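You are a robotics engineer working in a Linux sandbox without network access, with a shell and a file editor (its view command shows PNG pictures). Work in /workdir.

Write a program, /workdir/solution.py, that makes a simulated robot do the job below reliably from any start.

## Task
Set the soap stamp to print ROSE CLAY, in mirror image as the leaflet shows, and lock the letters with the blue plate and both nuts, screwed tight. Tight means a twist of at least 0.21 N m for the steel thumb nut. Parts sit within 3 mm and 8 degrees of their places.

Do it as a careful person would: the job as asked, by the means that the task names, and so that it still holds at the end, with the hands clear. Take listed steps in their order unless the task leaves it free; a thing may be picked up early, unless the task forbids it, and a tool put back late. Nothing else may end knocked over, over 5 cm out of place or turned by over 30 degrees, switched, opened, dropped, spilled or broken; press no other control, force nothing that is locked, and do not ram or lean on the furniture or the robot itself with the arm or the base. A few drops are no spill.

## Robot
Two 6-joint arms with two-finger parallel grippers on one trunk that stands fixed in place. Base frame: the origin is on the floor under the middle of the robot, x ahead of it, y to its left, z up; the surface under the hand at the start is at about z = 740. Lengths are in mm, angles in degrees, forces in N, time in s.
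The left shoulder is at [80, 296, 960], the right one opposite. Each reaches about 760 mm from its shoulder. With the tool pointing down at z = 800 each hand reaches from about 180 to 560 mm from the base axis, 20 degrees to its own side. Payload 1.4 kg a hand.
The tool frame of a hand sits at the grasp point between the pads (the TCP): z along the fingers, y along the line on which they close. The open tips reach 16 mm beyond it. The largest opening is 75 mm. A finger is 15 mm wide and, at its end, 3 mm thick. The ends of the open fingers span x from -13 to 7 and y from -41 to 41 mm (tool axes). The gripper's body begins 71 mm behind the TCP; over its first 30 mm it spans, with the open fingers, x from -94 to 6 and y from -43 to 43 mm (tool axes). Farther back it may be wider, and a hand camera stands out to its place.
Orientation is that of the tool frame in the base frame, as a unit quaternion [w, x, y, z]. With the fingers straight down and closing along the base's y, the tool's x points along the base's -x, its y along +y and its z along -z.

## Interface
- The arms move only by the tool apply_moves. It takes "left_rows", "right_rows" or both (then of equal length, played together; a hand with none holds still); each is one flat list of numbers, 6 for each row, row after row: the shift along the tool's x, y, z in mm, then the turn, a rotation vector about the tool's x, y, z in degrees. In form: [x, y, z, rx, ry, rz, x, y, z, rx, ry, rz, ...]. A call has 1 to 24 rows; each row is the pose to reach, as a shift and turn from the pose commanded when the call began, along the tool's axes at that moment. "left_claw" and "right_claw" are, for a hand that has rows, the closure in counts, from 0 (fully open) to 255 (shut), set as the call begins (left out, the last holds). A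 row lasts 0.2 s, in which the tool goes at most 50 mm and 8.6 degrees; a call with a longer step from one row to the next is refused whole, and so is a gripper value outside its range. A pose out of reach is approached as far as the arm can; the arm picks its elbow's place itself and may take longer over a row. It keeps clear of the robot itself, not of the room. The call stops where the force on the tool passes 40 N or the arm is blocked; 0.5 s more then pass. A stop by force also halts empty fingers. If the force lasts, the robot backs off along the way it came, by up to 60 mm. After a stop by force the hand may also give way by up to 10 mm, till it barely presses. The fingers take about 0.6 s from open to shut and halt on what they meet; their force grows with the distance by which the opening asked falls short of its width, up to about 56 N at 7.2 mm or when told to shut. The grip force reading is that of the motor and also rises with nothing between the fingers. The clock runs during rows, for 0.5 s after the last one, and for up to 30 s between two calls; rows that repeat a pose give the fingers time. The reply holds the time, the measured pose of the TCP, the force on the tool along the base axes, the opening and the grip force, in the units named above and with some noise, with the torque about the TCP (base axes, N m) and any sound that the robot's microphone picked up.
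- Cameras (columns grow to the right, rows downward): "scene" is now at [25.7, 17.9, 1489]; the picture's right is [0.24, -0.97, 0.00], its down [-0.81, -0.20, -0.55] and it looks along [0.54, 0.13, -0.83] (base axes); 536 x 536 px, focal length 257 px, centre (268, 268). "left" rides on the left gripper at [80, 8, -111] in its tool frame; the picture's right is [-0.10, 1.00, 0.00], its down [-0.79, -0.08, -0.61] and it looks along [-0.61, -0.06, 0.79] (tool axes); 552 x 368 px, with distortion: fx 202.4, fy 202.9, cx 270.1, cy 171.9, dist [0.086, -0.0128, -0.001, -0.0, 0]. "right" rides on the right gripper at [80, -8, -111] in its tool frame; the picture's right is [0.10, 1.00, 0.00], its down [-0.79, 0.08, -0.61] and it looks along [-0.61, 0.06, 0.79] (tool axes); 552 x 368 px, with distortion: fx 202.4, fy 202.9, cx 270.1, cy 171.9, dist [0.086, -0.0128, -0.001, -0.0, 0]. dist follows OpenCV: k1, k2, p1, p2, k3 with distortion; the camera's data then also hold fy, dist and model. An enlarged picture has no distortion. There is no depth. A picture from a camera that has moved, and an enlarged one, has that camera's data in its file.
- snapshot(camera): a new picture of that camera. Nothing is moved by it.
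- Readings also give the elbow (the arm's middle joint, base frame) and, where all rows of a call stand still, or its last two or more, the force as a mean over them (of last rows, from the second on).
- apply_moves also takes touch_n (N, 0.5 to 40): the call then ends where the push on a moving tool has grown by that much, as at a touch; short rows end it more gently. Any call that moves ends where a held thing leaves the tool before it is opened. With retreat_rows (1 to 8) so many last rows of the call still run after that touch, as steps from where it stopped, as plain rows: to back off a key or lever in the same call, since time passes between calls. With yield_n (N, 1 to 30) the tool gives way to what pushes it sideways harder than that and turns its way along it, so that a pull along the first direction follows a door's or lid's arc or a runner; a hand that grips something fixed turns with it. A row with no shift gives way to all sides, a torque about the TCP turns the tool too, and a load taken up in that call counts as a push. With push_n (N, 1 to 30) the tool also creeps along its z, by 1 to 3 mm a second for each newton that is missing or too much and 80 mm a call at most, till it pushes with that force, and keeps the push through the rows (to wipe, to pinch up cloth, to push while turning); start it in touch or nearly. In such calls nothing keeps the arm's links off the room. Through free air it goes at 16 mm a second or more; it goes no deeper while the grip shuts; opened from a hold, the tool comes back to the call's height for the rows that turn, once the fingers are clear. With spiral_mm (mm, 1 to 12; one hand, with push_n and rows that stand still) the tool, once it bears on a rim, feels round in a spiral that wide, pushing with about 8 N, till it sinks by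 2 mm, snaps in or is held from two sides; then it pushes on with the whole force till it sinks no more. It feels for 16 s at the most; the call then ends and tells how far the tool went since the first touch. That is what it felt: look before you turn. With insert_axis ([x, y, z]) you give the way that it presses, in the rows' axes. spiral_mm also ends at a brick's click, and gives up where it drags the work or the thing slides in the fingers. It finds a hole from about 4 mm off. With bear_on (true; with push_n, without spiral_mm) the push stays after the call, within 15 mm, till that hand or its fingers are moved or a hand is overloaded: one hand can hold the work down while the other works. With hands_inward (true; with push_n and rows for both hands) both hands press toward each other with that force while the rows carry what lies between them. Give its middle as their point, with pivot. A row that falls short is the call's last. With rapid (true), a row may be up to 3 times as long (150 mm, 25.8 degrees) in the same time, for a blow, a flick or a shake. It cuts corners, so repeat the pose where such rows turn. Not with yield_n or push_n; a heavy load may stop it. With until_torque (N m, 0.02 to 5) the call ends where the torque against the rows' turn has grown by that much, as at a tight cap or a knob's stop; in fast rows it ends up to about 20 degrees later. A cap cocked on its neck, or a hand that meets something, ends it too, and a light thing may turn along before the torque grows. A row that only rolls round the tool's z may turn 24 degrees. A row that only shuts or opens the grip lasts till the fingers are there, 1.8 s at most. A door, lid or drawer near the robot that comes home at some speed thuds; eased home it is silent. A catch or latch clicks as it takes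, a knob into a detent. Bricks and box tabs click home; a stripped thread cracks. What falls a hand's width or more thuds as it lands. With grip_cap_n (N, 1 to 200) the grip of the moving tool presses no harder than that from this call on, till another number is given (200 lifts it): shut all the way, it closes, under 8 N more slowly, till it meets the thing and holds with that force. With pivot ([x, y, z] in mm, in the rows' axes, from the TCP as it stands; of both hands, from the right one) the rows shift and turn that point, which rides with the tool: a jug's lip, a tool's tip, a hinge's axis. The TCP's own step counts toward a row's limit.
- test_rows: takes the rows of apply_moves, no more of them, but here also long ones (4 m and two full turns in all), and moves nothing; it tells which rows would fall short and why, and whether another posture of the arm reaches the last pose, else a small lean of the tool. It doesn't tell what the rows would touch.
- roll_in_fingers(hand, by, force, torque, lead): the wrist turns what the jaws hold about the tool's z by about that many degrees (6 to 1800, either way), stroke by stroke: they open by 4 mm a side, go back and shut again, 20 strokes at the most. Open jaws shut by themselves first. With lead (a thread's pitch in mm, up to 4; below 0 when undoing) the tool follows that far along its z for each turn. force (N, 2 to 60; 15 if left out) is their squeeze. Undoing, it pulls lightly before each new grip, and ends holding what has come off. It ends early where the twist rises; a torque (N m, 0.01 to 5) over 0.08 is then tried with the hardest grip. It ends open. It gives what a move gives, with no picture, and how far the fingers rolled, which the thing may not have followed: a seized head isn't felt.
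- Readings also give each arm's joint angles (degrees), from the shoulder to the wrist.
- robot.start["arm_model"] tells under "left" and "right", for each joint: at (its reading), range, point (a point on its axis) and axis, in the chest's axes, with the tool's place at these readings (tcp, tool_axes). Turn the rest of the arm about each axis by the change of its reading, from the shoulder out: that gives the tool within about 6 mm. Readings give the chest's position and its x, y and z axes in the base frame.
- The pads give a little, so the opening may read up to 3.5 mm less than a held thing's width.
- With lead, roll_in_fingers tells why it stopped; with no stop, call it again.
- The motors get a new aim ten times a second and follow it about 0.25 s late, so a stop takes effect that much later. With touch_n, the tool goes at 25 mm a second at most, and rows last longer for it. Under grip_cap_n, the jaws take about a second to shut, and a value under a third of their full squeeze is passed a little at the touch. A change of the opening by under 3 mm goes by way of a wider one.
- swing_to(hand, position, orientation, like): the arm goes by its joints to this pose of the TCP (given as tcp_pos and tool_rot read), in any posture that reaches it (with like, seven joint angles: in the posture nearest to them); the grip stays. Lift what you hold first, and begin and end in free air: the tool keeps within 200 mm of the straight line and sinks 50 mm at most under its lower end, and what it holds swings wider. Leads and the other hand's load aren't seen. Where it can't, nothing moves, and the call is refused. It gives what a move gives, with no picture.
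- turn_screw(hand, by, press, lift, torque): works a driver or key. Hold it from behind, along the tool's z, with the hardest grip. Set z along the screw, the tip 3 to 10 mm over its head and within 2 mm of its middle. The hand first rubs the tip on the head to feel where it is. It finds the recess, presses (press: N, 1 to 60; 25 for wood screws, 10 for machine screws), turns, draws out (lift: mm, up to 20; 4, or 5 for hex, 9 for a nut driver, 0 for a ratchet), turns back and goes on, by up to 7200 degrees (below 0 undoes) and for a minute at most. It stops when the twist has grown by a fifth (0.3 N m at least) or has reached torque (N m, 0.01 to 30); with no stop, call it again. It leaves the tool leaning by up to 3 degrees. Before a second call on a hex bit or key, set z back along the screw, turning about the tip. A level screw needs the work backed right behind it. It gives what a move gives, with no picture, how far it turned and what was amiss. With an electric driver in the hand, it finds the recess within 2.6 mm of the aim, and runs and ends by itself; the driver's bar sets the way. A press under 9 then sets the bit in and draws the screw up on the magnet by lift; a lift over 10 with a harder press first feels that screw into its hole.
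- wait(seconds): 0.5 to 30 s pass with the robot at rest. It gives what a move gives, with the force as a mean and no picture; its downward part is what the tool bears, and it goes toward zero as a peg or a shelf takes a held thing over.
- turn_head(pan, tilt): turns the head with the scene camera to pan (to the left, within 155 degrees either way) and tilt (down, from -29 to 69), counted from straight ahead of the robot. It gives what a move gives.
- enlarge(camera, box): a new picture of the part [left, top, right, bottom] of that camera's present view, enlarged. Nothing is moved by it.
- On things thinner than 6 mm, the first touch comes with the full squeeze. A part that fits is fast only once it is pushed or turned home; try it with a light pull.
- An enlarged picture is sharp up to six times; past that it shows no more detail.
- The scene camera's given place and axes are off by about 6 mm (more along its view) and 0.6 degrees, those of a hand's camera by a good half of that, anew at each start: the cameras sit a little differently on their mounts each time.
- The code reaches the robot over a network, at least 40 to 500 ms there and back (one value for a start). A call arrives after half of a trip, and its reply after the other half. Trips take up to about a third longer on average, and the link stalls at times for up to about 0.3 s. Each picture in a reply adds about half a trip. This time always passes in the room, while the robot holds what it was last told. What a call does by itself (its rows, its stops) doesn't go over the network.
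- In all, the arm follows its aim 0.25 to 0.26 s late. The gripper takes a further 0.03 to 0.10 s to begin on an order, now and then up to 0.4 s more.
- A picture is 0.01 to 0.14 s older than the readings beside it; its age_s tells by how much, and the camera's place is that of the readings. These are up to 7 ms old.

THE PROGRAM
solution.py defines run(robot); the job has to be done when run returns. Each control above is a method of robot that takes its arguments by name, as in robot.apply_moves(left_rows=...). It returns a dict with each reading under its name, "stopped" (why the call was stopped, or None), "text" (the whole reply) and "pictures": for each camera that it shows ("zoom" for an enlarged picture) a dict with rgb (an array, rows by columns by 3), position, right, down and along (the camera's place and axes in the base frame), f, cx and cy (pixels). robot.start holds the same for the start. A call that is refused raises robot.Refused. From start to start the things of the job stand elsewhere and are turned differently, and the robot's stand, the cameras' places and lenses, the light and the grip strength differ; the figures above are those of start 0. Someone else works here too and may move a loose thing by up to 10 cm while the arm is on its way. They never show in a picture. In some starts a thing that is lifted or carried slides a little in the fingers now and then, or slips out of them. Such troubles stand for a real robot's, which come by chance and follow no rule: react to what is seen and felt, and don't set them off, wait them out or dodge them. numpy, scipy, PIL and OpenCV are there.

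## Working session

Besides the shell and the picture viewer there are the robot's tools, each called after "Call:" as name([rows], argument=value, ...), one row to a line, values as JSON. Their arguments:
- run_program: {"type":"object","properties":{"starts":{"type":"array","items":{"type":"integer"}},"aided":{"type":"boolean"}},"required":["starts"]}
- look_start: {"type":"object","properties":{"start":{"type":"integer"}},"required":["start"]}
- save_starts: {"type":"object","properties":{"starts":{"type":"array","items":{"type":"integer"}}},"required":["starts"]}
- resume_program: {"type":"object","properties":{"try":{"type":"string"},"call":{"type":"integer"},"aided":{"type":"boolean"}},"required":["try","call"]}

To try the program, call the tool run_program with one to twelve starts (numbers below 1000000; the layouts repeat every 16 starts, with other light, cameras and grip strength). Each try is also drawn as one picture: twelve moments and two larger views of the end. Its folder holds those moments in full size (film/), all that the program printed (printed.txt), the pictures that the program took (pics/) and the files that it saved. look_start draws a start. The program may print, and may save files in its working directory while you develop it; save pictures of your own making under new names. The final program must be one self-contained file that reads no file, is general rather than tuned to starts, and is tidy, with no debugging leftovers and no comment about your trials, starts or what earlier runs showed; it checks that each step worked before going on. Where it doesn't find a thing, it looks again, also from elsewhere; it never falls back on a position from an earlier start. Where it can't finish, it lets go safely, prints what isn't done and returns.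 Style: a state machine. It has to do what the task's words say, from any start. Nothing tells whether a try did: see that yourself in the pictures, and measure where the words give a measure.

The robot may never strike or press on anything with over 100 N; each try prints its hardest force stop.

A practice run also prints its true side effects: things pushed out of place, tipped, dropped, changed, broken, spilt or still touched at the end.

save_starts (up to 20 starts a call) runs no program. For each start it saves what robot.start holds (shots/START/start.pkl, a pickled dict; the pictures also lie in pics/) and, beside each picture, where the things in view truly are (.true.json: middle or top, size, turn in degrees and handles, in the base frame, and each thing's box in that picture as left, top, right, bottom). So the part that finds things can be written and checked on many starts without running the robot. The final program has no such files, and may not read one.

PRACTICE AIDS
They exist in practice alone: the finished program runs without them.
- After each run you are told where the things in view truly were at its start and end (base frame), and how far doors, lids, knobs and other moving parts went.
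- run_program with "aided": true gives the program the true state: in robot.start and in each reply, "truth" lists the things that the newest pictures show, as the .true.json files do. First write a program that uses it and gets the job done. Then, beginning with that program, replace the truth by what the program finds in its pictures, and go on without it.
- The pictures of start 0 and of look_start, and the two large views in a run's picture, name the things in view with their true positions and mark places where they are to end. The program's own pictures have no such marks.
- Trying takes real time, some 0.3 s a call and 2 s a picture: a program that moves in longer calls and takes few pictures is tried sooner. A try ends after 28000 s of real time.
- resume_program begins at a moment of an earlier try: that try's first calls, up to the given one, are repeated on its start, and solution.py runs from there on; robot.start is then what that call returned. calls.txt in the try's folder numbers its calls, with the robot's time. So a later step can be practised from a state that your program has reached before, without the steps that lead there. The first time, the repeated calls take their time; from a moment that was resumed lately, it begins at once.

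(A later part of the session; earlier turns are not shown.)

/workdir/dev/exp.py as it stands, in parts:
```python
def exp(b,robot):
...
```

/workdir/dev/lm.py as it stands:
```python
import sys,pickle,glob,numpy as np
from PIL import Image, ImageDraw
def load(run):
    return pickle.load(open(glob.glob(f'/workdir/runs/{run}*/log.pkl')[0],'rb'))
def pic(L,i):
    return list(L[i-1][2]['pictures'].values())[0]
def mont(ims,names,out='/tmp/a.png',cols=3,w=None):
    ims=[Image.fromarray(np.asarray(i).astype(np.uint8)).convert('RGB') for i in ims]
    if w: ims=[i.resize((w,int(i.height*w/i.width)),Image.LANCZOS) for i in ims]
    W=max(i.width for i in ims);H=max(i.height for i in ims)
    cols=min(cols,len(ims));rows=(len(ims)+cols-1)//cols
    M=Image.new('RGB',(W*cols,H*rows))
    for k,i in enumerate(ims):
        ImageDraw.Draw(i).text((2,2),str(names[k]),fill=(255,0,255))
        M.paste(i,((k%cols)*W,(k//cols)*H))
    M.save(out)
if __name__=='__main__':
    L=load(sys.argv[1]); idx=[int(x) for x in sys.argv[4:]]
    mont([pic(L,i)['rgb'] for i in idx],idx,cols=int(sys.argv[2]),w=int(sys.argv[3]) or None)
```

View /tmp/a.png

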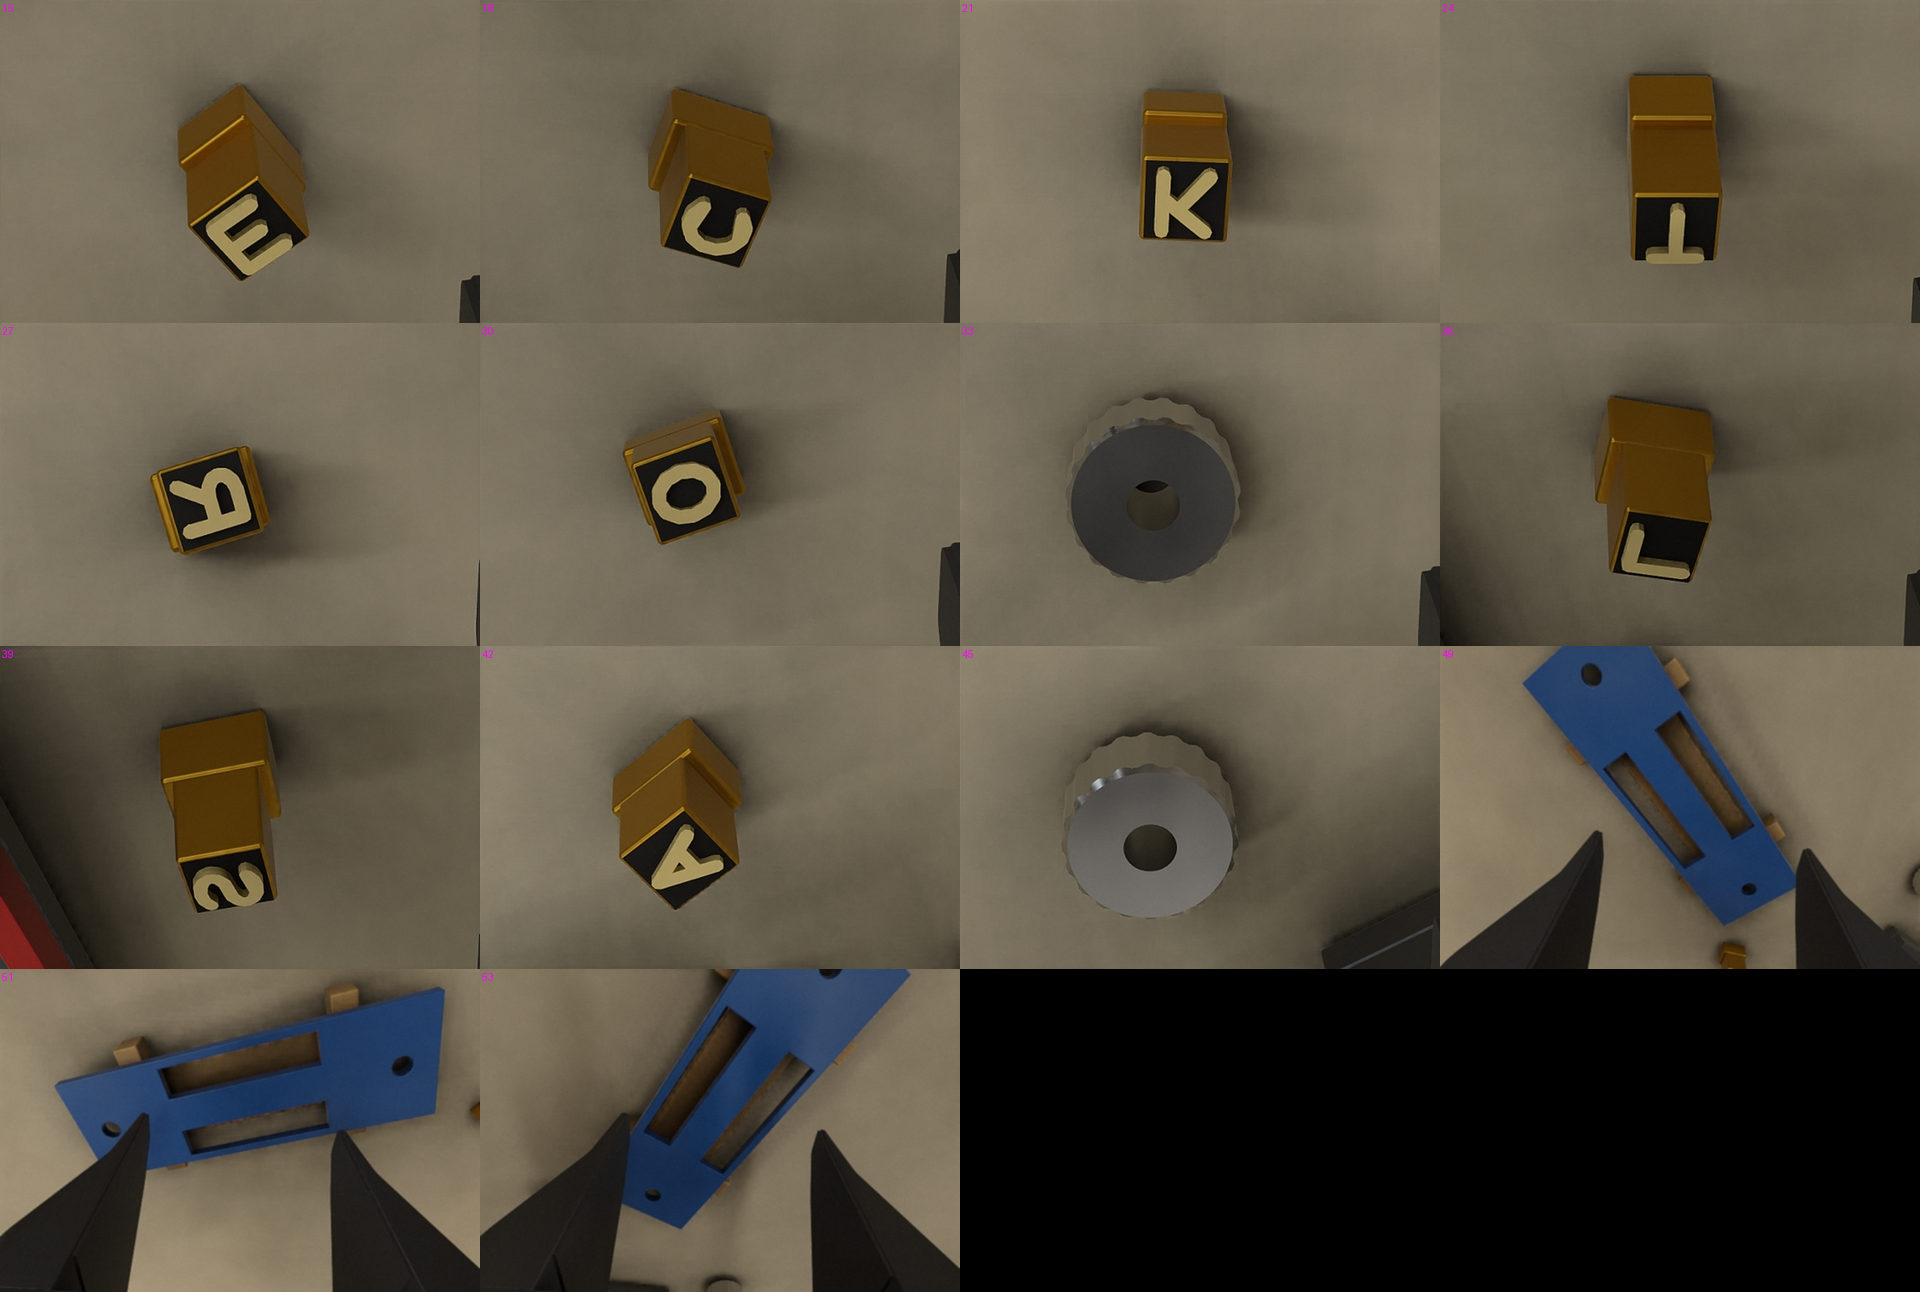

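```bash
cd /workdir; mkdir -p src; cat > src/a_geom.py <<'EOF'
import itertools

import cv2
import numpy as np
from scipy.spatial.transform import Rotation


# ---------------------------------------------------------------- poses

X, Y, Z = np.eye(3)


def pose(place=(0, 0, 0), axes=None):
    T = np.eye(4)
    T[:3, 3] = place
    if axes is not None:
        T[:3, :3] = axes
    return T


def shift(x=0.0, y=0.0, z=0.0):
    return pose((x, y, z))


def turn(axis, degrees=1.0):
    return pose(axes=cv2.Rodrigues(np.radians(degrees) * np.asarray(axis, float))[0])


def inv(T):
    return pose(-T[:3, :3].T @ T[:3, 3], T[:3, :3].T)


def carry(T, points):
    return np.asarray(points, float) @ T[:3, :3].T + T[:3, 3]


def twist(T):
    """Shift (mm) and rotation vector (degrees) of a pose."""
    return np.r_[T[:3, 3], Rotation.from_matrix(T[:3, :3]).as_rotvec(degrees=True)]


def untwist(six):
    return pose(six[:3], turn(six[3:])[:3, :3])


def flat(x, y, z, yaw):
    return shift(x, y, z) @ turn(Z, yaw)


def yaw_of(T):
    return np.degrees(np.arctan2(T[1, 0] - T[0, 1], T[0, 0] + T[1, 1]))


def tilt_of(T):
    return np.degrees(np.arccos(np.clip(T[2, 2], -1, 1)))


def wrap(angle, period=360.0):
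    return (angle + period / 2) % period - period / 2


def norm(v):
    return np.linalg.norm(v, axis=-1)


def unit(v):
    return v / (norm(v)[..., None] + 1e-9)


def corners(low, high):
    return np.array(list(itertools.product(*zip(low, high))), float)
EOF
cat > src/b_vision.py <<'EOF'


# ---------------------------------------------------------------- edge models

DARK, BRASS, RED, BLUE, ANY = range(5)
CONTRAST = np.array([[-.33, -.34, -.33], [1, 0, -1], [1, -1, 0], [-.8, 0, .8], [0, 0, 0]], np.float32)


class Shape:
    """Points on the edges of a part, each with the edge's direction, the way into the surface that it
    bounds, that surface's colour against what lies beyond, and the faces that must or must not be seen."""

    def __init__(self):
        self.rows = []

    def line(self, a, b, inward, colour, seen=Z, unseen=(0, 0, 0), pitch=3.0, trim=0.8, weight=1.0, tag=0):
        a, b = np.array(a, float), np.array(b, float)
        length, along = norm(b - a), unit(b - a)
        count = max(1, int(round((length - 2 * trim) / pitch)))
        step = (length - 2 * trim) / count
        for i in range(count):
            self.rows.append(np.r_[a + along * (trim + step * (i + .5)), along * step, inward, seen, unseen,
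                                   colour, weight, tag])

    def frame(self, centre, half_x, half_y, side, colour, **more):
        for sign in (1, -1):
            for out, along, reach, half in ((X, Y, half_x, half_y), (Y, X, half_y, half_x)):
                middle = np.array(centre, float) + sign * reach * out
                self.line(middle - half * along, middle + half * along, -side * sign * out, colour, **more)

    def ring(self, centre, radius, side, colour, count, **more):
        for a in np.arange(count) * 2 * np.pi / count:
            out, along = np.array([np.cos(a), np.sin(a), 0]), np.array([-np.sin(a), np.cos(a), 0])
            middle, half = np.array(centre, float) + radius * out, min(np.pi / count, .15) * radius
            self.line(middle - half * along, middle + half * along, -side * out, colour, trim=0, pitch=99, **more)

    def done(self):
        rows = np.array(self.rows)
        self.at, self.along, self.inward, self.seen, self.unseen = (rows[:, i:i + 3] for i in range(0, 15, 3))
        self.colour, self.weight, self.tag = rows[:, 15].astype(int), rows[:, 16], rows[:, 17].astype(int)
        return self


# ---------------------------------------------------------------- pictures

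class View:
    """A picture without distortion, in colours that make the table grey, with its camera's pose."""

    def __init__(self, picture, camera, white):
        self.rgb = np.asarray(picture['rgb'], np.float32) / white
        self.f, self.centre = picture['f'], np.array([picture['cx'], picture['cy']]) - 0.5
        self.camera = camera
        self.size = np.array(self.rgb.shape[1::-1])
        self.free = np.ones(self.rgb.shape[:2], np.uint8)

    def pixels(self, points):
        """Pixels of points given in the camera's frame."""
        return self.f * points[..., :2] / np.maximum(points[..., 2:], 1.0) + self.centre

    def project(self, points):
        return self.pixels(carry(inv(self.camera), points))

    def on_level(self, pixels, z):
        rays = np.concatenate([(pixels - self.centre) / self.f, np.ones(np.shape(pixels)[:-1] + (1,))], -1)
        rays = rays @ self.camera[:3, :3].T
        return self.camera[:3, 3] + rays * (z - self.camera[2, 3]) / np.minimum(rays[..., 2:], -1e-3)

    def hide(self, points, grow=2):
        """Leave out what the hull of these points covers."""
        hull = cv2.convexHull(np.clip(self.project(points), -5000, 5000).round().astype(np.int32))
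        cv2.fillConvexPoly(self.free, hull, 0)
        cv2.polylines(self.free, [hull], True, 0, 2 * grow + 1)

    def shows(self, pixels, margin=3):
        inside = ((pixels > margin) & (pixels < self.size - 1 - margin)).all(-1)
        at = np.clip(pixels, 0, self.size - 1).round().astype(int)
        return inside & (self.free[at[..., 1], at[..., 0]] > 0)

    def sample(self, pixels, image=None):
        image = self.rgb if image is None else image
        points = np.asarray(pixels, np.float32).reshape(-1, 2)
        padded = np.vstack([points, np.zeros((-len(points) % 1024, 2), np.float32)]).reshape(-1, 1024, 2)
        got = cv2.remap(image, padded, None, cv2.INTER_LINEAR, borderMode=cv2.BORDER_REPLICATE)
        return got.reshape(-1, *image.shape[2:])[:len(points)].reshape(pixels.shape[:-1] + image.shape[2:])


def visible_edges(view, shape, T):
    """Indices, pixels, image directions and inward image normals of the edge points that the view shows."""
    C = inv(view.camera) @ T
    sight = unit(inv(C)[:3, 3] - shape.at)
    points = carry(C, shape.at)
    at = view.pixels(points)
    index = np.flatnonzero(((shape.seen * sight).sum(1) > 0.03) & ((shape.unseen * sight).sum(1) <= 0)
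                           & view.shows(at))
    at, points = at[index], points[index]
    along = view.pixels(points + shape.along[index] @ C[:3, :3].T) - at
    normal = unit(along[:, ::-1] * [-1, 1])
    inward = view.pixels(points + 0.1 * shape.inward[index] @ C[:3, :3].T) - at
    return index, at, along, normal * np.where((inward * normal).sum(1) < 0, -1, 1)[:, None]


def edge_strength(change, level, colour):
    """How well a change of colour across an edge, at this brightness, agrees with the expected one."""
    signed = np.einsum('n...c,nc->n...', change, CONTRAST[colour])
    unsigned = np.hypot(change.mean(-1), 1.5 * (change[..., 0] - change[..., 2]))
    either = (colour == ANY).reshape((-1,) + (1,) * (signed.ndim - 1))
    return np.where(either, unsigned, signed) / (level + 0.12)


def find_edges(view, at, along, normal, colour, reach):
    """Offset along the normal (pixels) and strength of the best edge near each point."""
    step = max(0.5, reach / 12)
    offsets = np.arange(-int(reach / step) - 4, int(reach / step) + 5) * step
    spots = (at[:, None, None] + offsets[None, :, None, None] * normal[:, None, None]
             + np.linspace(-.45, .45, 7)[None, None, :, None] * along[:, None, None])
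    profile = view.sample(spots).mean(2)
    change = (profile[:, 4:] + profile[:, 3:-1] - profile[:, 1:-3] - profile[:, :-4]) / 2
    offsets = offsets[2:-2]
    strength = edge_strength(change, profile.mean((1, 2))[:, None], colour)
    peak = (strength[:, 1:-1] >= strength[:, :-2]) & (strength[:, 1:-1] >= strength[:, 2:])
    best = 1 + (peak * np.sqrt(strength[:, 1:-1].clip(0)) * np.exp(-.5 * (offsets[1:-1] / reach) ** 2)).argmax(1)
    before, top, after = (strength[np.arange(len(at)), best + i] for i in (-1, 0, 1))
    nudge = (0.5 * (after - before) / np.maximum(2 * top - before - after, 1e-6)).clip(-1, 1)
    return offsets[best] + nudge * step, np.where((top >= before) & (top >= after), top, 0).clip(0)


class Fit:
    def __init__(self, T, support, count, information):
        self.T, self.support, self.count, self.information = T, support, count, information


def fit_edges(views, shape, start, spread, prior=None, reaches=(10, 6, 4, 2.5, 2, 2)):
    """The pose that lays the shape's edges on those of the pictures. The spread (mm and degrees in the
    part's own axes) tells how far it may lie from the prior pose."""
    T, prior, stiffness = start, start if prior is None else prior, np.diag(1 / np.square(spread))
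    support, count, information = 0.0, 0, np.zeros((6, 6))
    for reach in reaches:
        slopes, offsets, weights, notes = [], [], [], []
        for view in views:
            index, at, along, normal = visible_edges(view, shape, T)
            if len(index) == 0:
                continue
            offset, strength = find_edges(view, at, along, normal, shape.colour[index], reach)
            moved = [view.project(carry(T @ untwist(d), shape.at[index])) - at for d in 0.01 * np.eye(6)]
            slopes.append(np.stack([(m * normal).sum(1) * 100 for m in moved], 1))
            offsets.append(offset)
            weights.append(np.c_[shape.weight[index], strength ** 2 / (strength ** 2 + 0.04 ** 2)])
            notes.append((view, index, at, normal, offset, strength))  # DEV
        if not slopes:
            return Fit(start, 0.0, 0, information)
        J, offset, (importance, clarity) = np.vstack(slopes), np.concatenate(offsets), np.vstack(weights).T
        apart, step = twist(inv(T) @ prior), np.zeros(6)
        for width in np.geomspace(reach, max(0.6, reach / 4), 5):
            w = importance * clarity / (1 + ((offset - J @ step) / width) ** 2) ** 2
            information = J.T @ (J * w[:, None]) / (width + 0.6) ** 2
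            step = np.linalg.solve(information + stiffness, J.T @ (w * offset) / (width + 0.6) ** 2 + stiffness @ apart)
        T = T @ untwist(step)
        support = np.average(clarity * (np.abs(offset - J @ step) < 1.5), weights=importance)
        count = len(offset)
    fit = Fit(T, support, count, information)
    fit.notes = notes  # DEV
    return fit


def search_edges(view, shape, guesses, reach, blur=2.0):
    """Slide the shape's outline over the picture from each guess; the poses found, the best first."""
    smooth = cv2.GaussianBlur(view.rgb, (0, 0), blur)
    level = cv2.GaussianBlur(view.rgb.mean(2), (0, 0), 2 * blur)
    slope = np.dstack([cv2.Sobel(smooth, cv2.CV_32F, *d, scale=blur * 2.5 / 8) for d in ((1, 0), (0, 1))])
    slope *= (view.free / (level + 0.12))[..., None]
    steps = np.arange(-int(reach / blur), int(reach / blur) + 1) * blur
    slides = np.stack(np.meshgrid(steps, steps), -1).reshape(-1, 2)
    slides = slides[norm(slides) <= reach + 1e-6]
    everywhere = View.__new__(View)
    everywhere.__dict__.update(view.__dict__, free=np.ones_like(view.free))
    found = []
    for T in guesses:
        index, at, _, normal = visible_edges(everywhere, shape, T)
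        if len(index) < 8:
            continue
        keep = np.linspace(0, len(index) - 1, min(len(index), 120)).astype(int)
        index, at, normal = index[keep], at[keep], normal[keep].astype(np.float32)
        spots = (at[:, None] + slides[None]).round().astype(int)
        both = slope[spots[..., 1].clip(0, view.size[1] - 1), spots[..., 0].clip(0, view.size[0] - 1)]
        change = both[..., :3] * normal[:, None, :1] + both[..., 3:] * normal[:, None, 1:]
        strength = edge_strength(change, 0.88, shape.colour[index])
        score = np.average(strength / (np.abs(strength) + 0.15), 0, shape.weight[index])
        C = inv(view.camera) @ T
        C[:2, 3] += slides[score.argmax()] * C[2, 3] / view.f
        found.append((score.max(), view.camera @ C))
    return sorted(found, key=lambda f: -f[0])
EOF
cat > dev/h.py <<'EOF'
import sys,glob,os
sys.path.insert(0,'/workdir/dev')
from lm import *
for f in sorted(glob.glob('/workdir/src/[a-y]_*.py')): exec(compile(open(f).read(),f,'exec'))
np.set_printoptions(precision=2,suppress=True,linewidth=200)
def camT(p): 
    M=np.c_[p['right'],p['down'],p['along']]; u,_,v=np.linalg.svd(M); return pose(p['position'],u@v)
def mkview(p,white=(130,120,95)): return View(p,camT(p),np.array(white,np.float32))
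def draw(p,view,fit,k=2,crop=None,shape=None):
    im=cv2.resize(np.ascontiguousarray(p['rgb']),None,fx=k,fy=k,interpolation=cv2.INTER_CUBIC)
    im=(255*(im/255.)**.75).astype(np.uint8); im[cv2.resize(view.free,None,fx=k,fy=k)==0]//=2
    pts=[]
    for v,index,at,normal,offset,strength in fit.notes:
        if v is not view: continue
        for a,n,o,s in zip(at,normal,offset,strength):
            c=(0,255,0) if abs(o)<1.5 and s>.04 else (255,0,255)
            cv2.circle(im,tuple(((a+.5)*k*16-8).astype(int)),16,c,-1,cv2.LINE_AA,4); pts.append(a*k)
    if crop and pts:
        pts=np.array(pts); lo=np.maximum(pts.min(0)-crop,0).astype(int); hi=(pts.max(0)+crop).astype(int); im=im[lo[1]:hi[1],lo[0]:hi[0]]
    return im
def truth(L,i,name):
    for j in range(i-1,-1,-1):
        for t in L[j][2].get('truth',[]):
            if t['name']==name: return t
def state(L,i):
    for j in range(i-1,-1,-1):
        if 'clock' in L[j][2]: return L[j][2]
def toolT(r,h):
    q=r[h+'_tool_rot']; return pose(r[h+'_tcp_pos'],Rotation.from_quat([*q[1:],q[0]]).as_matrix())
def resid(fits,shape):
    out={}
    for f in fits:
        for v,index,at,normal,offset,strength in f.notes:
            mm=((v.project(carry(f.T,shape.at[index]+shape.inward[index]))-v.project(carry(f.T,shape.at[index])))*normal).sum(1)
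            for t,o,s,m in zip(shape.tag[index],offset,strength,mm):
                if s>.03 and m>.3: out.setdefault(t,[]).append(o/m)
    return {int(t):(round(float(np.median(v)),2),round(float(np.std(v)),2),len(v)) for t,v in sorted(out.items())}
EOF
cat > /tmp/t.py <<'EOF'
exec(open('/workdir/dev/h.py').read())
def holder(pitch=19,row=17,hx=7.5,hy=9.5,rx=30,ry=(32,39),rz=2):
    s=Shape()
    for i in range(4):
        for j in (1,-1):
            c=np.array([(i-1.5)*pitch,j*row,0])
            for sg in (1,-1):
                s.line(c+[sg*hx,-hy,0],c+[sg*hx,hy,0],-sg*X,DARK,pitch=4,tag=10+(i if sg<0 else 3-i))
                s.line(c+[-hx,sg*hy,0],c+[hx,sg*hy,0],-sg*Y,DARK,pitch=4,tag=20+(sg*j>0))
    for sg in (1,-1):
        s.line((sg*92,-38,0),(sg*92,38,0),-sg*X,ANY,pitch=5,tag=1)
        s.line((sg*92,-38,0),(sg*33,-38,0),Y,ANY,pitch=5,tag=2)
        s.line((sg*rx,-ry[0],rz),(sg*rx,-ry[1],rz),-sg*X,RED,unseen=sg*X,tag=30)
    s.line((-92,38,0),(92,38,0),-Y,ANY,pitch=5,tag=3)
    s.line((-rx,-ry[0],rz),(rx,-ry[0],rz),-Y,RED,unseen=Y,tag=31)
    s.line((-rx,-ry[1],rz),(rx,-ry[1],rz),Y,RED,unseen=-Y,tag=32)
    return s.done()
S=holder(); L=load('004'); ims=[]; fits=[]
import time
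for i in (7,10,13,16,19,22):
    vs=[mkview(pic(L,k)) for k in (i,i+1)]
    t=time.time()
    g=search_edges(vs[0],S,[flat(360,149,764+dz,162+a) for a in (-3,0,3) for dz in (-6,0,6)],40)
    f=fit_edges(vs,S,g[0][1],[20]*3+[10]*3); fits.append(f)
    print(i,round(g[0][0],2),round(f.support,2),f.count,twist(inv(flat(360,149,764,162))@f.T),time.time()-t)
    ims.append(draw(pic(L,i),vs[0],f,k=1.5))
print(resid(fits,S)); mont(ims[1::2]+ims[:1],range(4),cols=2)
EOF
python3 /tmp/t.py
```

```text
7 0.72 0.84 363 [-2.88  3.7   2.43  1.03 -1.96 -0.62] 0.16435742378234863
10 0.69 0.83 368 [-3.82  2.78  2.39  0.94 -1.99 -0.44] 0.13938331604003906
13 0.8 0.83 330 [ 4.53  3.75  4.11  0.51 -2.15 -0.73] 0.12633681297302246
16 0.78 0.82 336 [ 3.53  3.63  3.9   0.53 -2.04 -0.71] 0.13279366493225098
19 0.72 0.88 350 [ 4.23 -4.03  1.7   0.96 -1.96 -0.68] 0.13625454902648926
22 0.69 0.89 367 [ 3.2  -4.7   1.84  1.15 -2.07 -0.79] 0.1368570327758789
{1: (0.06, 0.15, 147), 2: (0.07, 0.32, 140), 3: (0.01, 0.12, 284), 10: (-0.09, 0.22, 174), 11: (-0.08, 0.19, 189), 12: (-0.05, 0.16, 190), 13: (-0.04, 0.17, 187), 20: (-0.08, 0.17, 281), 21: (-0.05, 0.19, 262), 30: (0.2, 0.35, 29), 31: (0.03, 0.11, 48), 32: (0.96, 0.28, 50)}
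```

View /tmp/a.png

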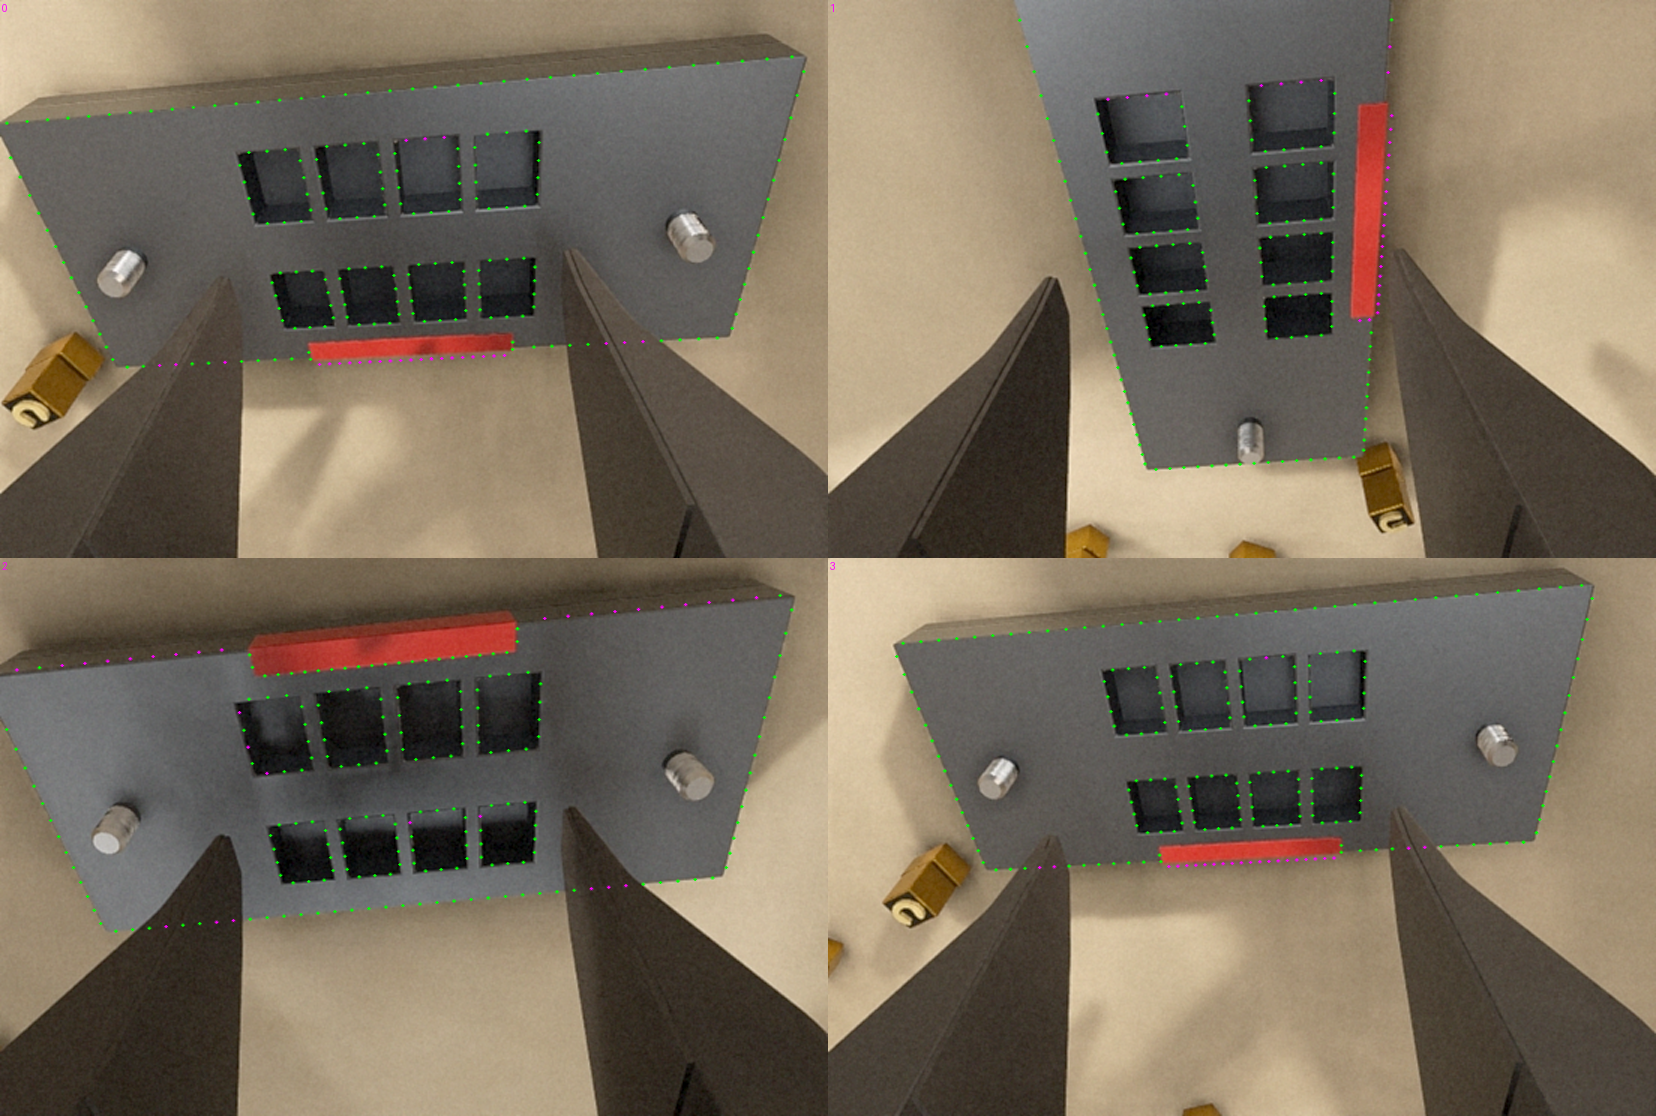

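```bash
cd /workdir; cat > /tmp/t.py <<'EOF'
exec(open('/workdir/dev/h.py').read())
from scipy.optimize import least_squares
def block(g):
    hx,hy,ny,h1,h2,k,zb,cb=g
    s=Shape(); o=dict(pitch=1.5,trim=1)
    s.frame((0,0,h2),k,k,1,DARK,tag=1,**o)
    for a in (1,-1):
        s.line((a*(hx-cb),-hy,zb),(a*(hx-cb),hy,zb),Z,BRASS,seen=a*X,tag=2,**o)
        s.line((-hx,a*(hy-cb),zb),(hx,a*(hy-cb),zb),Z,BRASS,seen=a*Y,tag=3,**o)
        s.line((-hx,a*hy,h1),(hx,a*hy,h1),-a*Y,BRASS,unseen=a*Y,tag=4,**o)
        for b in (1,-1):
            for w,z0,z1,tg in ((hy,0,h1,5),(ny,h1+4,h2,6)):
                s.line((a*hx,b*w,z0),(a*hx,b*w,z1),-b*Y,BRASS,seen=a*X,unseen=b*Y,tag=tg,**o)
                s.line((a*hx,b*w,z0),(a*hx,b*w,z1),-a*X,BRASS,seen=b*Y,unseen=a*X,tag=tg+2,**o)
    return s.done()
L=load('007'); L6=load('006')
items=[(L,i,f'letter {c} block') for i,c in zip((15,18,21,24,27,30,36,39,42),'ecktrolsa')]+[(L6,14,'letter c block'),(L6,16,'letter c block')]
g=np.array([6.9,8.9,6.9,11,29.5,6.5,0.2,0])
Ts=[]
for LL,i,n in items:
    t=truth(LL,i,n); v=mkview(pic(LL,i)); T0=flat(*t['centre'][:2],740,t['yaw'])
    Ts.append(search_edges(v,block(g),[T0],150,3)[0][1])
views=[mkview(pic(LL,i)) for LL,i,n in items]
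for it in range(4):
    S=block(g); fits=[fit_edges([v],S,T,[10]*3+[5]*3) for v,T in zip(views,Ts)]; Ts=[f.T for f in fits]
    print(resid(fits,S))
    # joint refinement with the edges found
    def res(x):
        gg=g.copy(); gg[[1,2,3,4,5]]=x[:5]; S2=block(gg); r=[]
        for k,f in enumerate(fits):
            v,index,at,normal,offset,strength=f.notes[0]
            if len(S2.at)!=len(S.at): S2=S
            r.append((((v.project(carry(f.T@untwist(x[5+6*k:11+6*k]),S2.at[index]))-at)*normal).sum(1)-offset)*(strength>.03))
        return np.concatenate(r+[x[5:]*.02])
    s=least_squares(res,np.r_[g[[1,2,3,4,5]],np.zeros(6*len(fits))],loss='cauchy',f_scale=.7); g[[1,2,3,4,5]]=s.x[:5]; print(g)
for f,(LL,i,n) in zip(fits,items):
    t=truth(LL,i,n); print(n,round(f.support,2),(f.T[:3,3]-[*t['centre'][:2],740]),twist(f.T@inv(flat(0,0,0,t['yaw'])))[3:])
ims=[draw(pic(LL,i),v,f,k=2,crop=25) for (LL,i,n),v,f in zip(items,views,fits)]
gx=np.linspace(-8,8,240); G=np.stack([*np.meshgrid(gx,-gx),np.full((240,240),g[4]+1.3)],-1)
for v,f in list(zip(views,fits))[:9]:
    im=(v.sample(v.project(carry(f.T,G)))*140).clip(0,255).astype(np.uint8)
    for k in range(0,240,30): im[k,::3]=(0,255,255); im[::3,k]=(0,255,255)
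    ims.append(im)
mont(ims[11:],range(9),cols=5); mont([ims[k] for k in (0,2,3,4,7,10)],range(6),cols=6,out='/tmp/b.png',w=300)
pickle.dump((Ts,g),open('/tmp/blk.pkl','wb'))
EOF
python3 /tmp/t.py
```

```text
{1: (-0.01, 0.07, 297), 2: (-0.01, 0.06, 88), 3: (-0.04, 1.56, 62), 4: (-0.27, 0.16, 49), 5: (0.01, 1.59, 54), 6: (0.03, 1.19, 63), 7: (0.02, 1.18, 51), 8: (0.0, 1.07, 72)}
[ 6.9   8.95  6.92 11.22 29.97  6.53  0.2   0.  ]
{1: (-0.0, 0.07, 297), 2: (-0.01, 1.01, 90), 3: (0.0, 1.72, 62), 4: (-0.15, 0.17, 51), 5: (0.02, 1.54, 54), 6: (0.02, 1.06, 64), 7: (0.03, 1.31, 48), 8: (-0.01, 1.33, 72)}
[ 6.9   8.96  6.93 11.31 30.03  6.53  0.2   0.  ]
{1: (-0.0, 0.07, 297), 2: (-0.01, 1.48, 99), 3: (-0.0, 1.68, 62), 4: (-0.21, 0.17, 52), 5: (0.02, 1.29, 54), 6: (0.01, 1.0, 64), 7: (0.02, 1.24, 48), 8: (-0.01, 1.26, 71)}
[ 6.9   8.96  6.93 11.32 30.02  6.53  0.2   0.  ]
{1: (-0.0, 0.07, 297), 2: (-0.01, 1.43, 99), 3: (-0.01, 1.69, 62), 4: (-0.19, 0.17, 52), 5: (0.02, 0.86, 54), 6: (0.01, 0.96, 64), 7: (0.03, 1.31, 48), 8: (-0.02, 1.29, 71)}
[ 6.9   8.96  6.93 11.34 30.    6.53  0.2   0.  ]
letter e block 0.84 [12.28  4.12 -4.24] [ 0.15 -2.48 -2.07]
letter c block 0.89 [12.2  -0.38 -4.42] [-0.86 -2.55 -2.09]
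letter k block 0.8 [ 8.64 -3.3  -8.16] [-1.46 -1.79 -1.81]
letter t block 0.81 [15.37 -1.51 -4.6 ] [-0.54 -2.35 -3.31]
letter r block 0.81 [  2.24  -6.96 -12.58] [-1.55 -1.63 -0.53]
letter o block 0.72 [  2.4   -8.02 -11.73] [-2.21 -0.45 -1.34]
letter l block 0.87 [10.32 -9.04 -2.63] [-1.99 -2.3  -2.37]
letter s block 0.78 [12.07 -8.31  0.36] [-1.57 -3.24 -2.59]
letter a block 0.87 [  6.32 -12.65  -6.16] [-2.19 -1.3  -1.74]
letter c block 0.94 [ 3.89 -0.81 -1.61] [-0.15  1.9  -0.58]
letter c block 0.78 [ 4.68 -1.1  -0.18] [ 0.09  1.95 -0.45]
```

View /tmp/a.png

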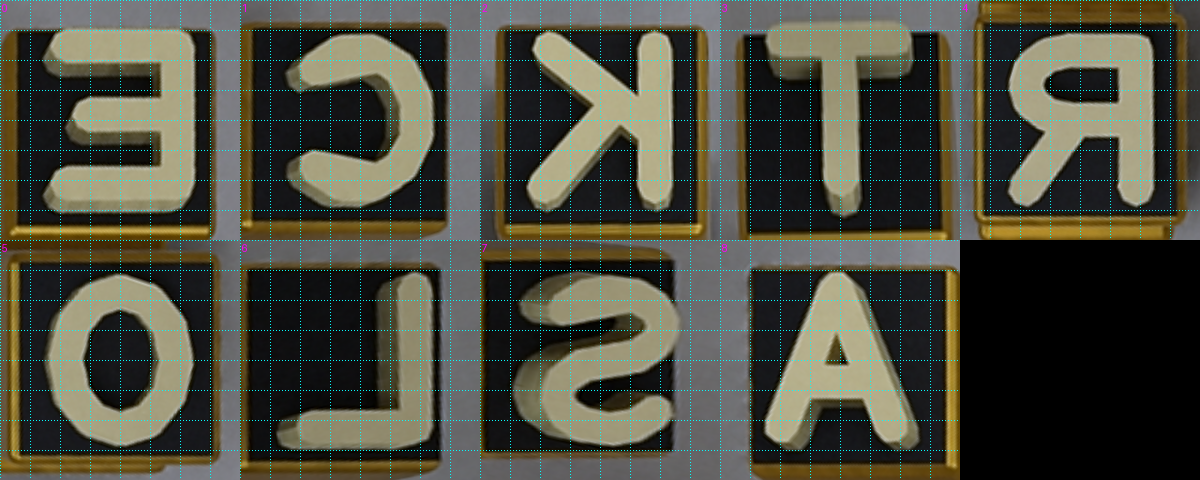

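View /tmp/b.png

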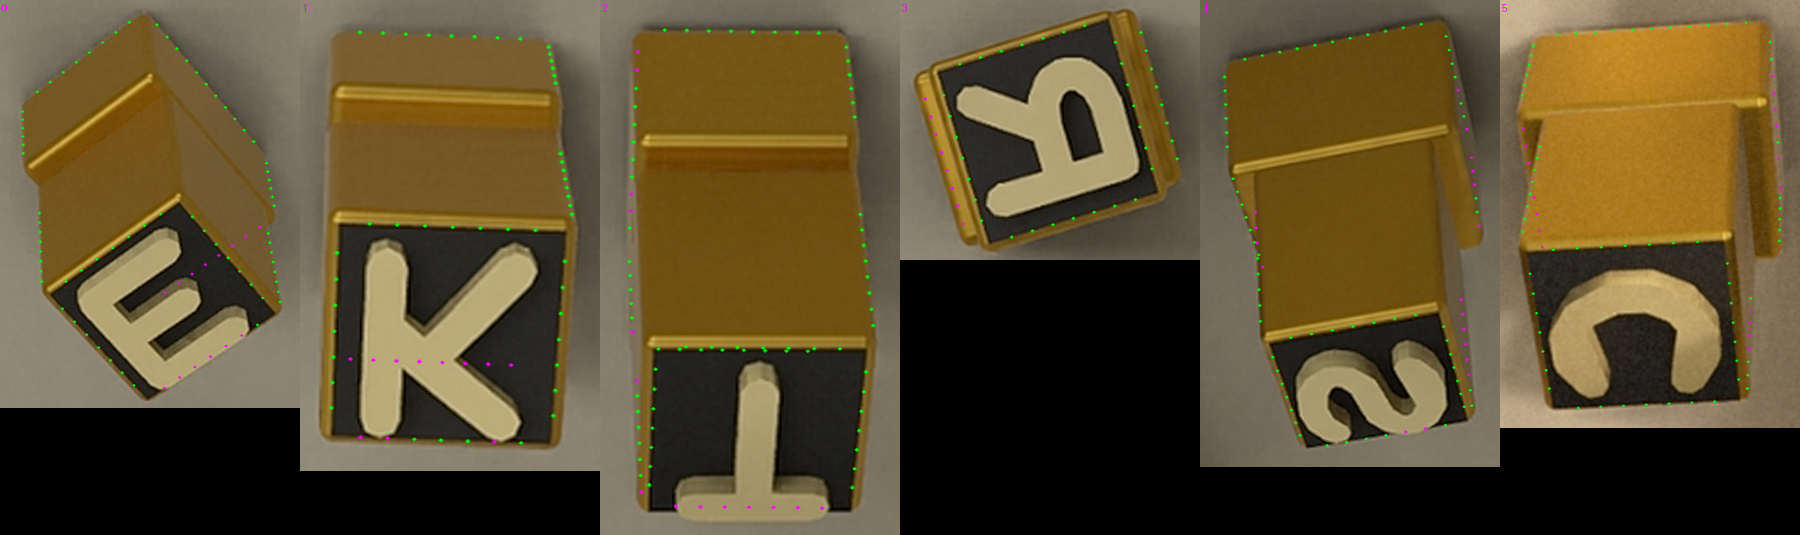

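```bash
cd /workdir; cat > /tmp/t.py <<'EOF'
exec(open('/workdir/dev/h.py').read())
def plate(sx=37,y0=9.5,y1=24.5,hx=72,r=4.75):
    s=Shape()
    for a in (1,-1):
        for z,vis in ((0,'unseen'),(-6,'seen')):
            ins=lambda d: -d if z==0 else Z
            s.line((a*88,-29,z),(a*88,29,z),ins(a*X),BLUE,**{vis:a*X},pitch=4,tag=1+10*(z<0))
            s.line((-88,a*29,z),(88,a*29,z),ins(a*Y),BLUE,**{vis:a*Y},pitch=4,tag=2+10*(z<0))
            for b in (1,-1):
                s.line((b*sx,a*y0,z),(b*sx,a*y1,z),ins(-b*X),BLUE,**{vis:-b*X},tag=3+10*(z<0))
            s.line((-sx,a*y0,z),(sx,a*y0,z),ins(a*Y),BLUE,**{vis:a*Y},tag=4+10*(z<0))
            s.line((-sx,a*y1,z),(sx,a*y1,z),ins(-a*Y),BLUE,**{vis:-a*Y},tag=5+10*(z<0))
        for k in range(2):
            n=len(s.rows); s.ring((a*hx,0,0),r,-1,BLUE,12,tag=6)
            for row in s.rows[n:]: row[17]=7 if abs(row[0])>hx+2 else 8 if abs(row[0])<hx-2 else 6
    return s.done()
L=load('007'); S=plate(); fits=[]; ims=[]
for i in (49,51,53):
    v=mkview(pic(L,i)); t=truth(L,i,'keeper plate'); T0=flat(*t['centre'][:2],762,t['yaw'])
    g=search_edges(v,S,[T0@flat(0,0,dz,a) for a in (-3,0,3) for dz in (-6,0,6)],50)
    f=fit_edges([v],S,g[0][1],[20]*3+[10]*3); fits.append(f); print(f.support,twist(inv(T0)@f.T)); ims.append(draw(pic(L,i),v,f,k=1.5,crop=20))
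print(resid(fits,S))
def nut(R=13.7,r=4.3):
    s=Shape(); s.ring((0,0,0),R,1,ANY,40,tag=1); s.ring((0,0,0),r,-1,ANY,20,tag=2); return s.done()
S=nut(); fits=[]
for i,c in ((33,(444,168)),(45,(468,17))):
    v=mkview(pic(L,i)); T0=flat(*c,758,0)
    g=search_edges(v,S,[T0@shift(z=dz) for dz in (-12,-6,0,6,12)],150,3)
    f=fit_edges([v],S,g[0][1],[20]*3+[3]*3); fits.append(f); print(f.support,twist(inv(T0)@f.T)); ims.append(draw(pic(L,i),v,f,k=2,crop=70))
print(resid(fits,S))
mont(ims[1:],range(4),cols=2)
EOF
python3 /tmp/t.py; python3 - <<'EOF'
import sys; sys.path.insert(0,'/workdir/dev')
from lm import *
L=load('007')
mont([pic(L,i)['rgb'] for i in (4,7,10,11)],range(4),cols=4,out='/tmp/b.png',w=500)
EOF
```

```text
0.7998333373142563 [-0.11 -2.77  2.57  1.01 -0.02 -3.01]
0.7672738348694005 [-3.98  1.83  1.98 -0.07  0.14 -3.12]
0.6902383390426343 [ 0.08 -2.75  2.81  0.66  0.35 -2.58]
{1: (0.02, 0.19, 57), 2: (0.02, 0.13, 127), 3: (-0.04, 0.07, 16), 4: (0.12, 0.15, 72), 5: (0.12, 0.26, 72), 6: (-0.06, 0.22, 22), 7: (-0.06, 0.15, 50), 8: (-0.28, 0.15, 56), 12: (0.65, 2.33, 61), 13: (0.53, 0.61, 24), 14: (1.18, 2.9, 37), 15: (0.8, 0.78, 20)}
0.9741041044394175 [ 3.53 -9.69 -6.41 -2.05 -0.83 -0.  ]
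0.9717041363318761 [  2.93 -12.64  -3.53  -2.33  -0.64  -0.  ]
{1: (0.0, 0.01, 80), 2: (0.11, 0.01, 40)}
```

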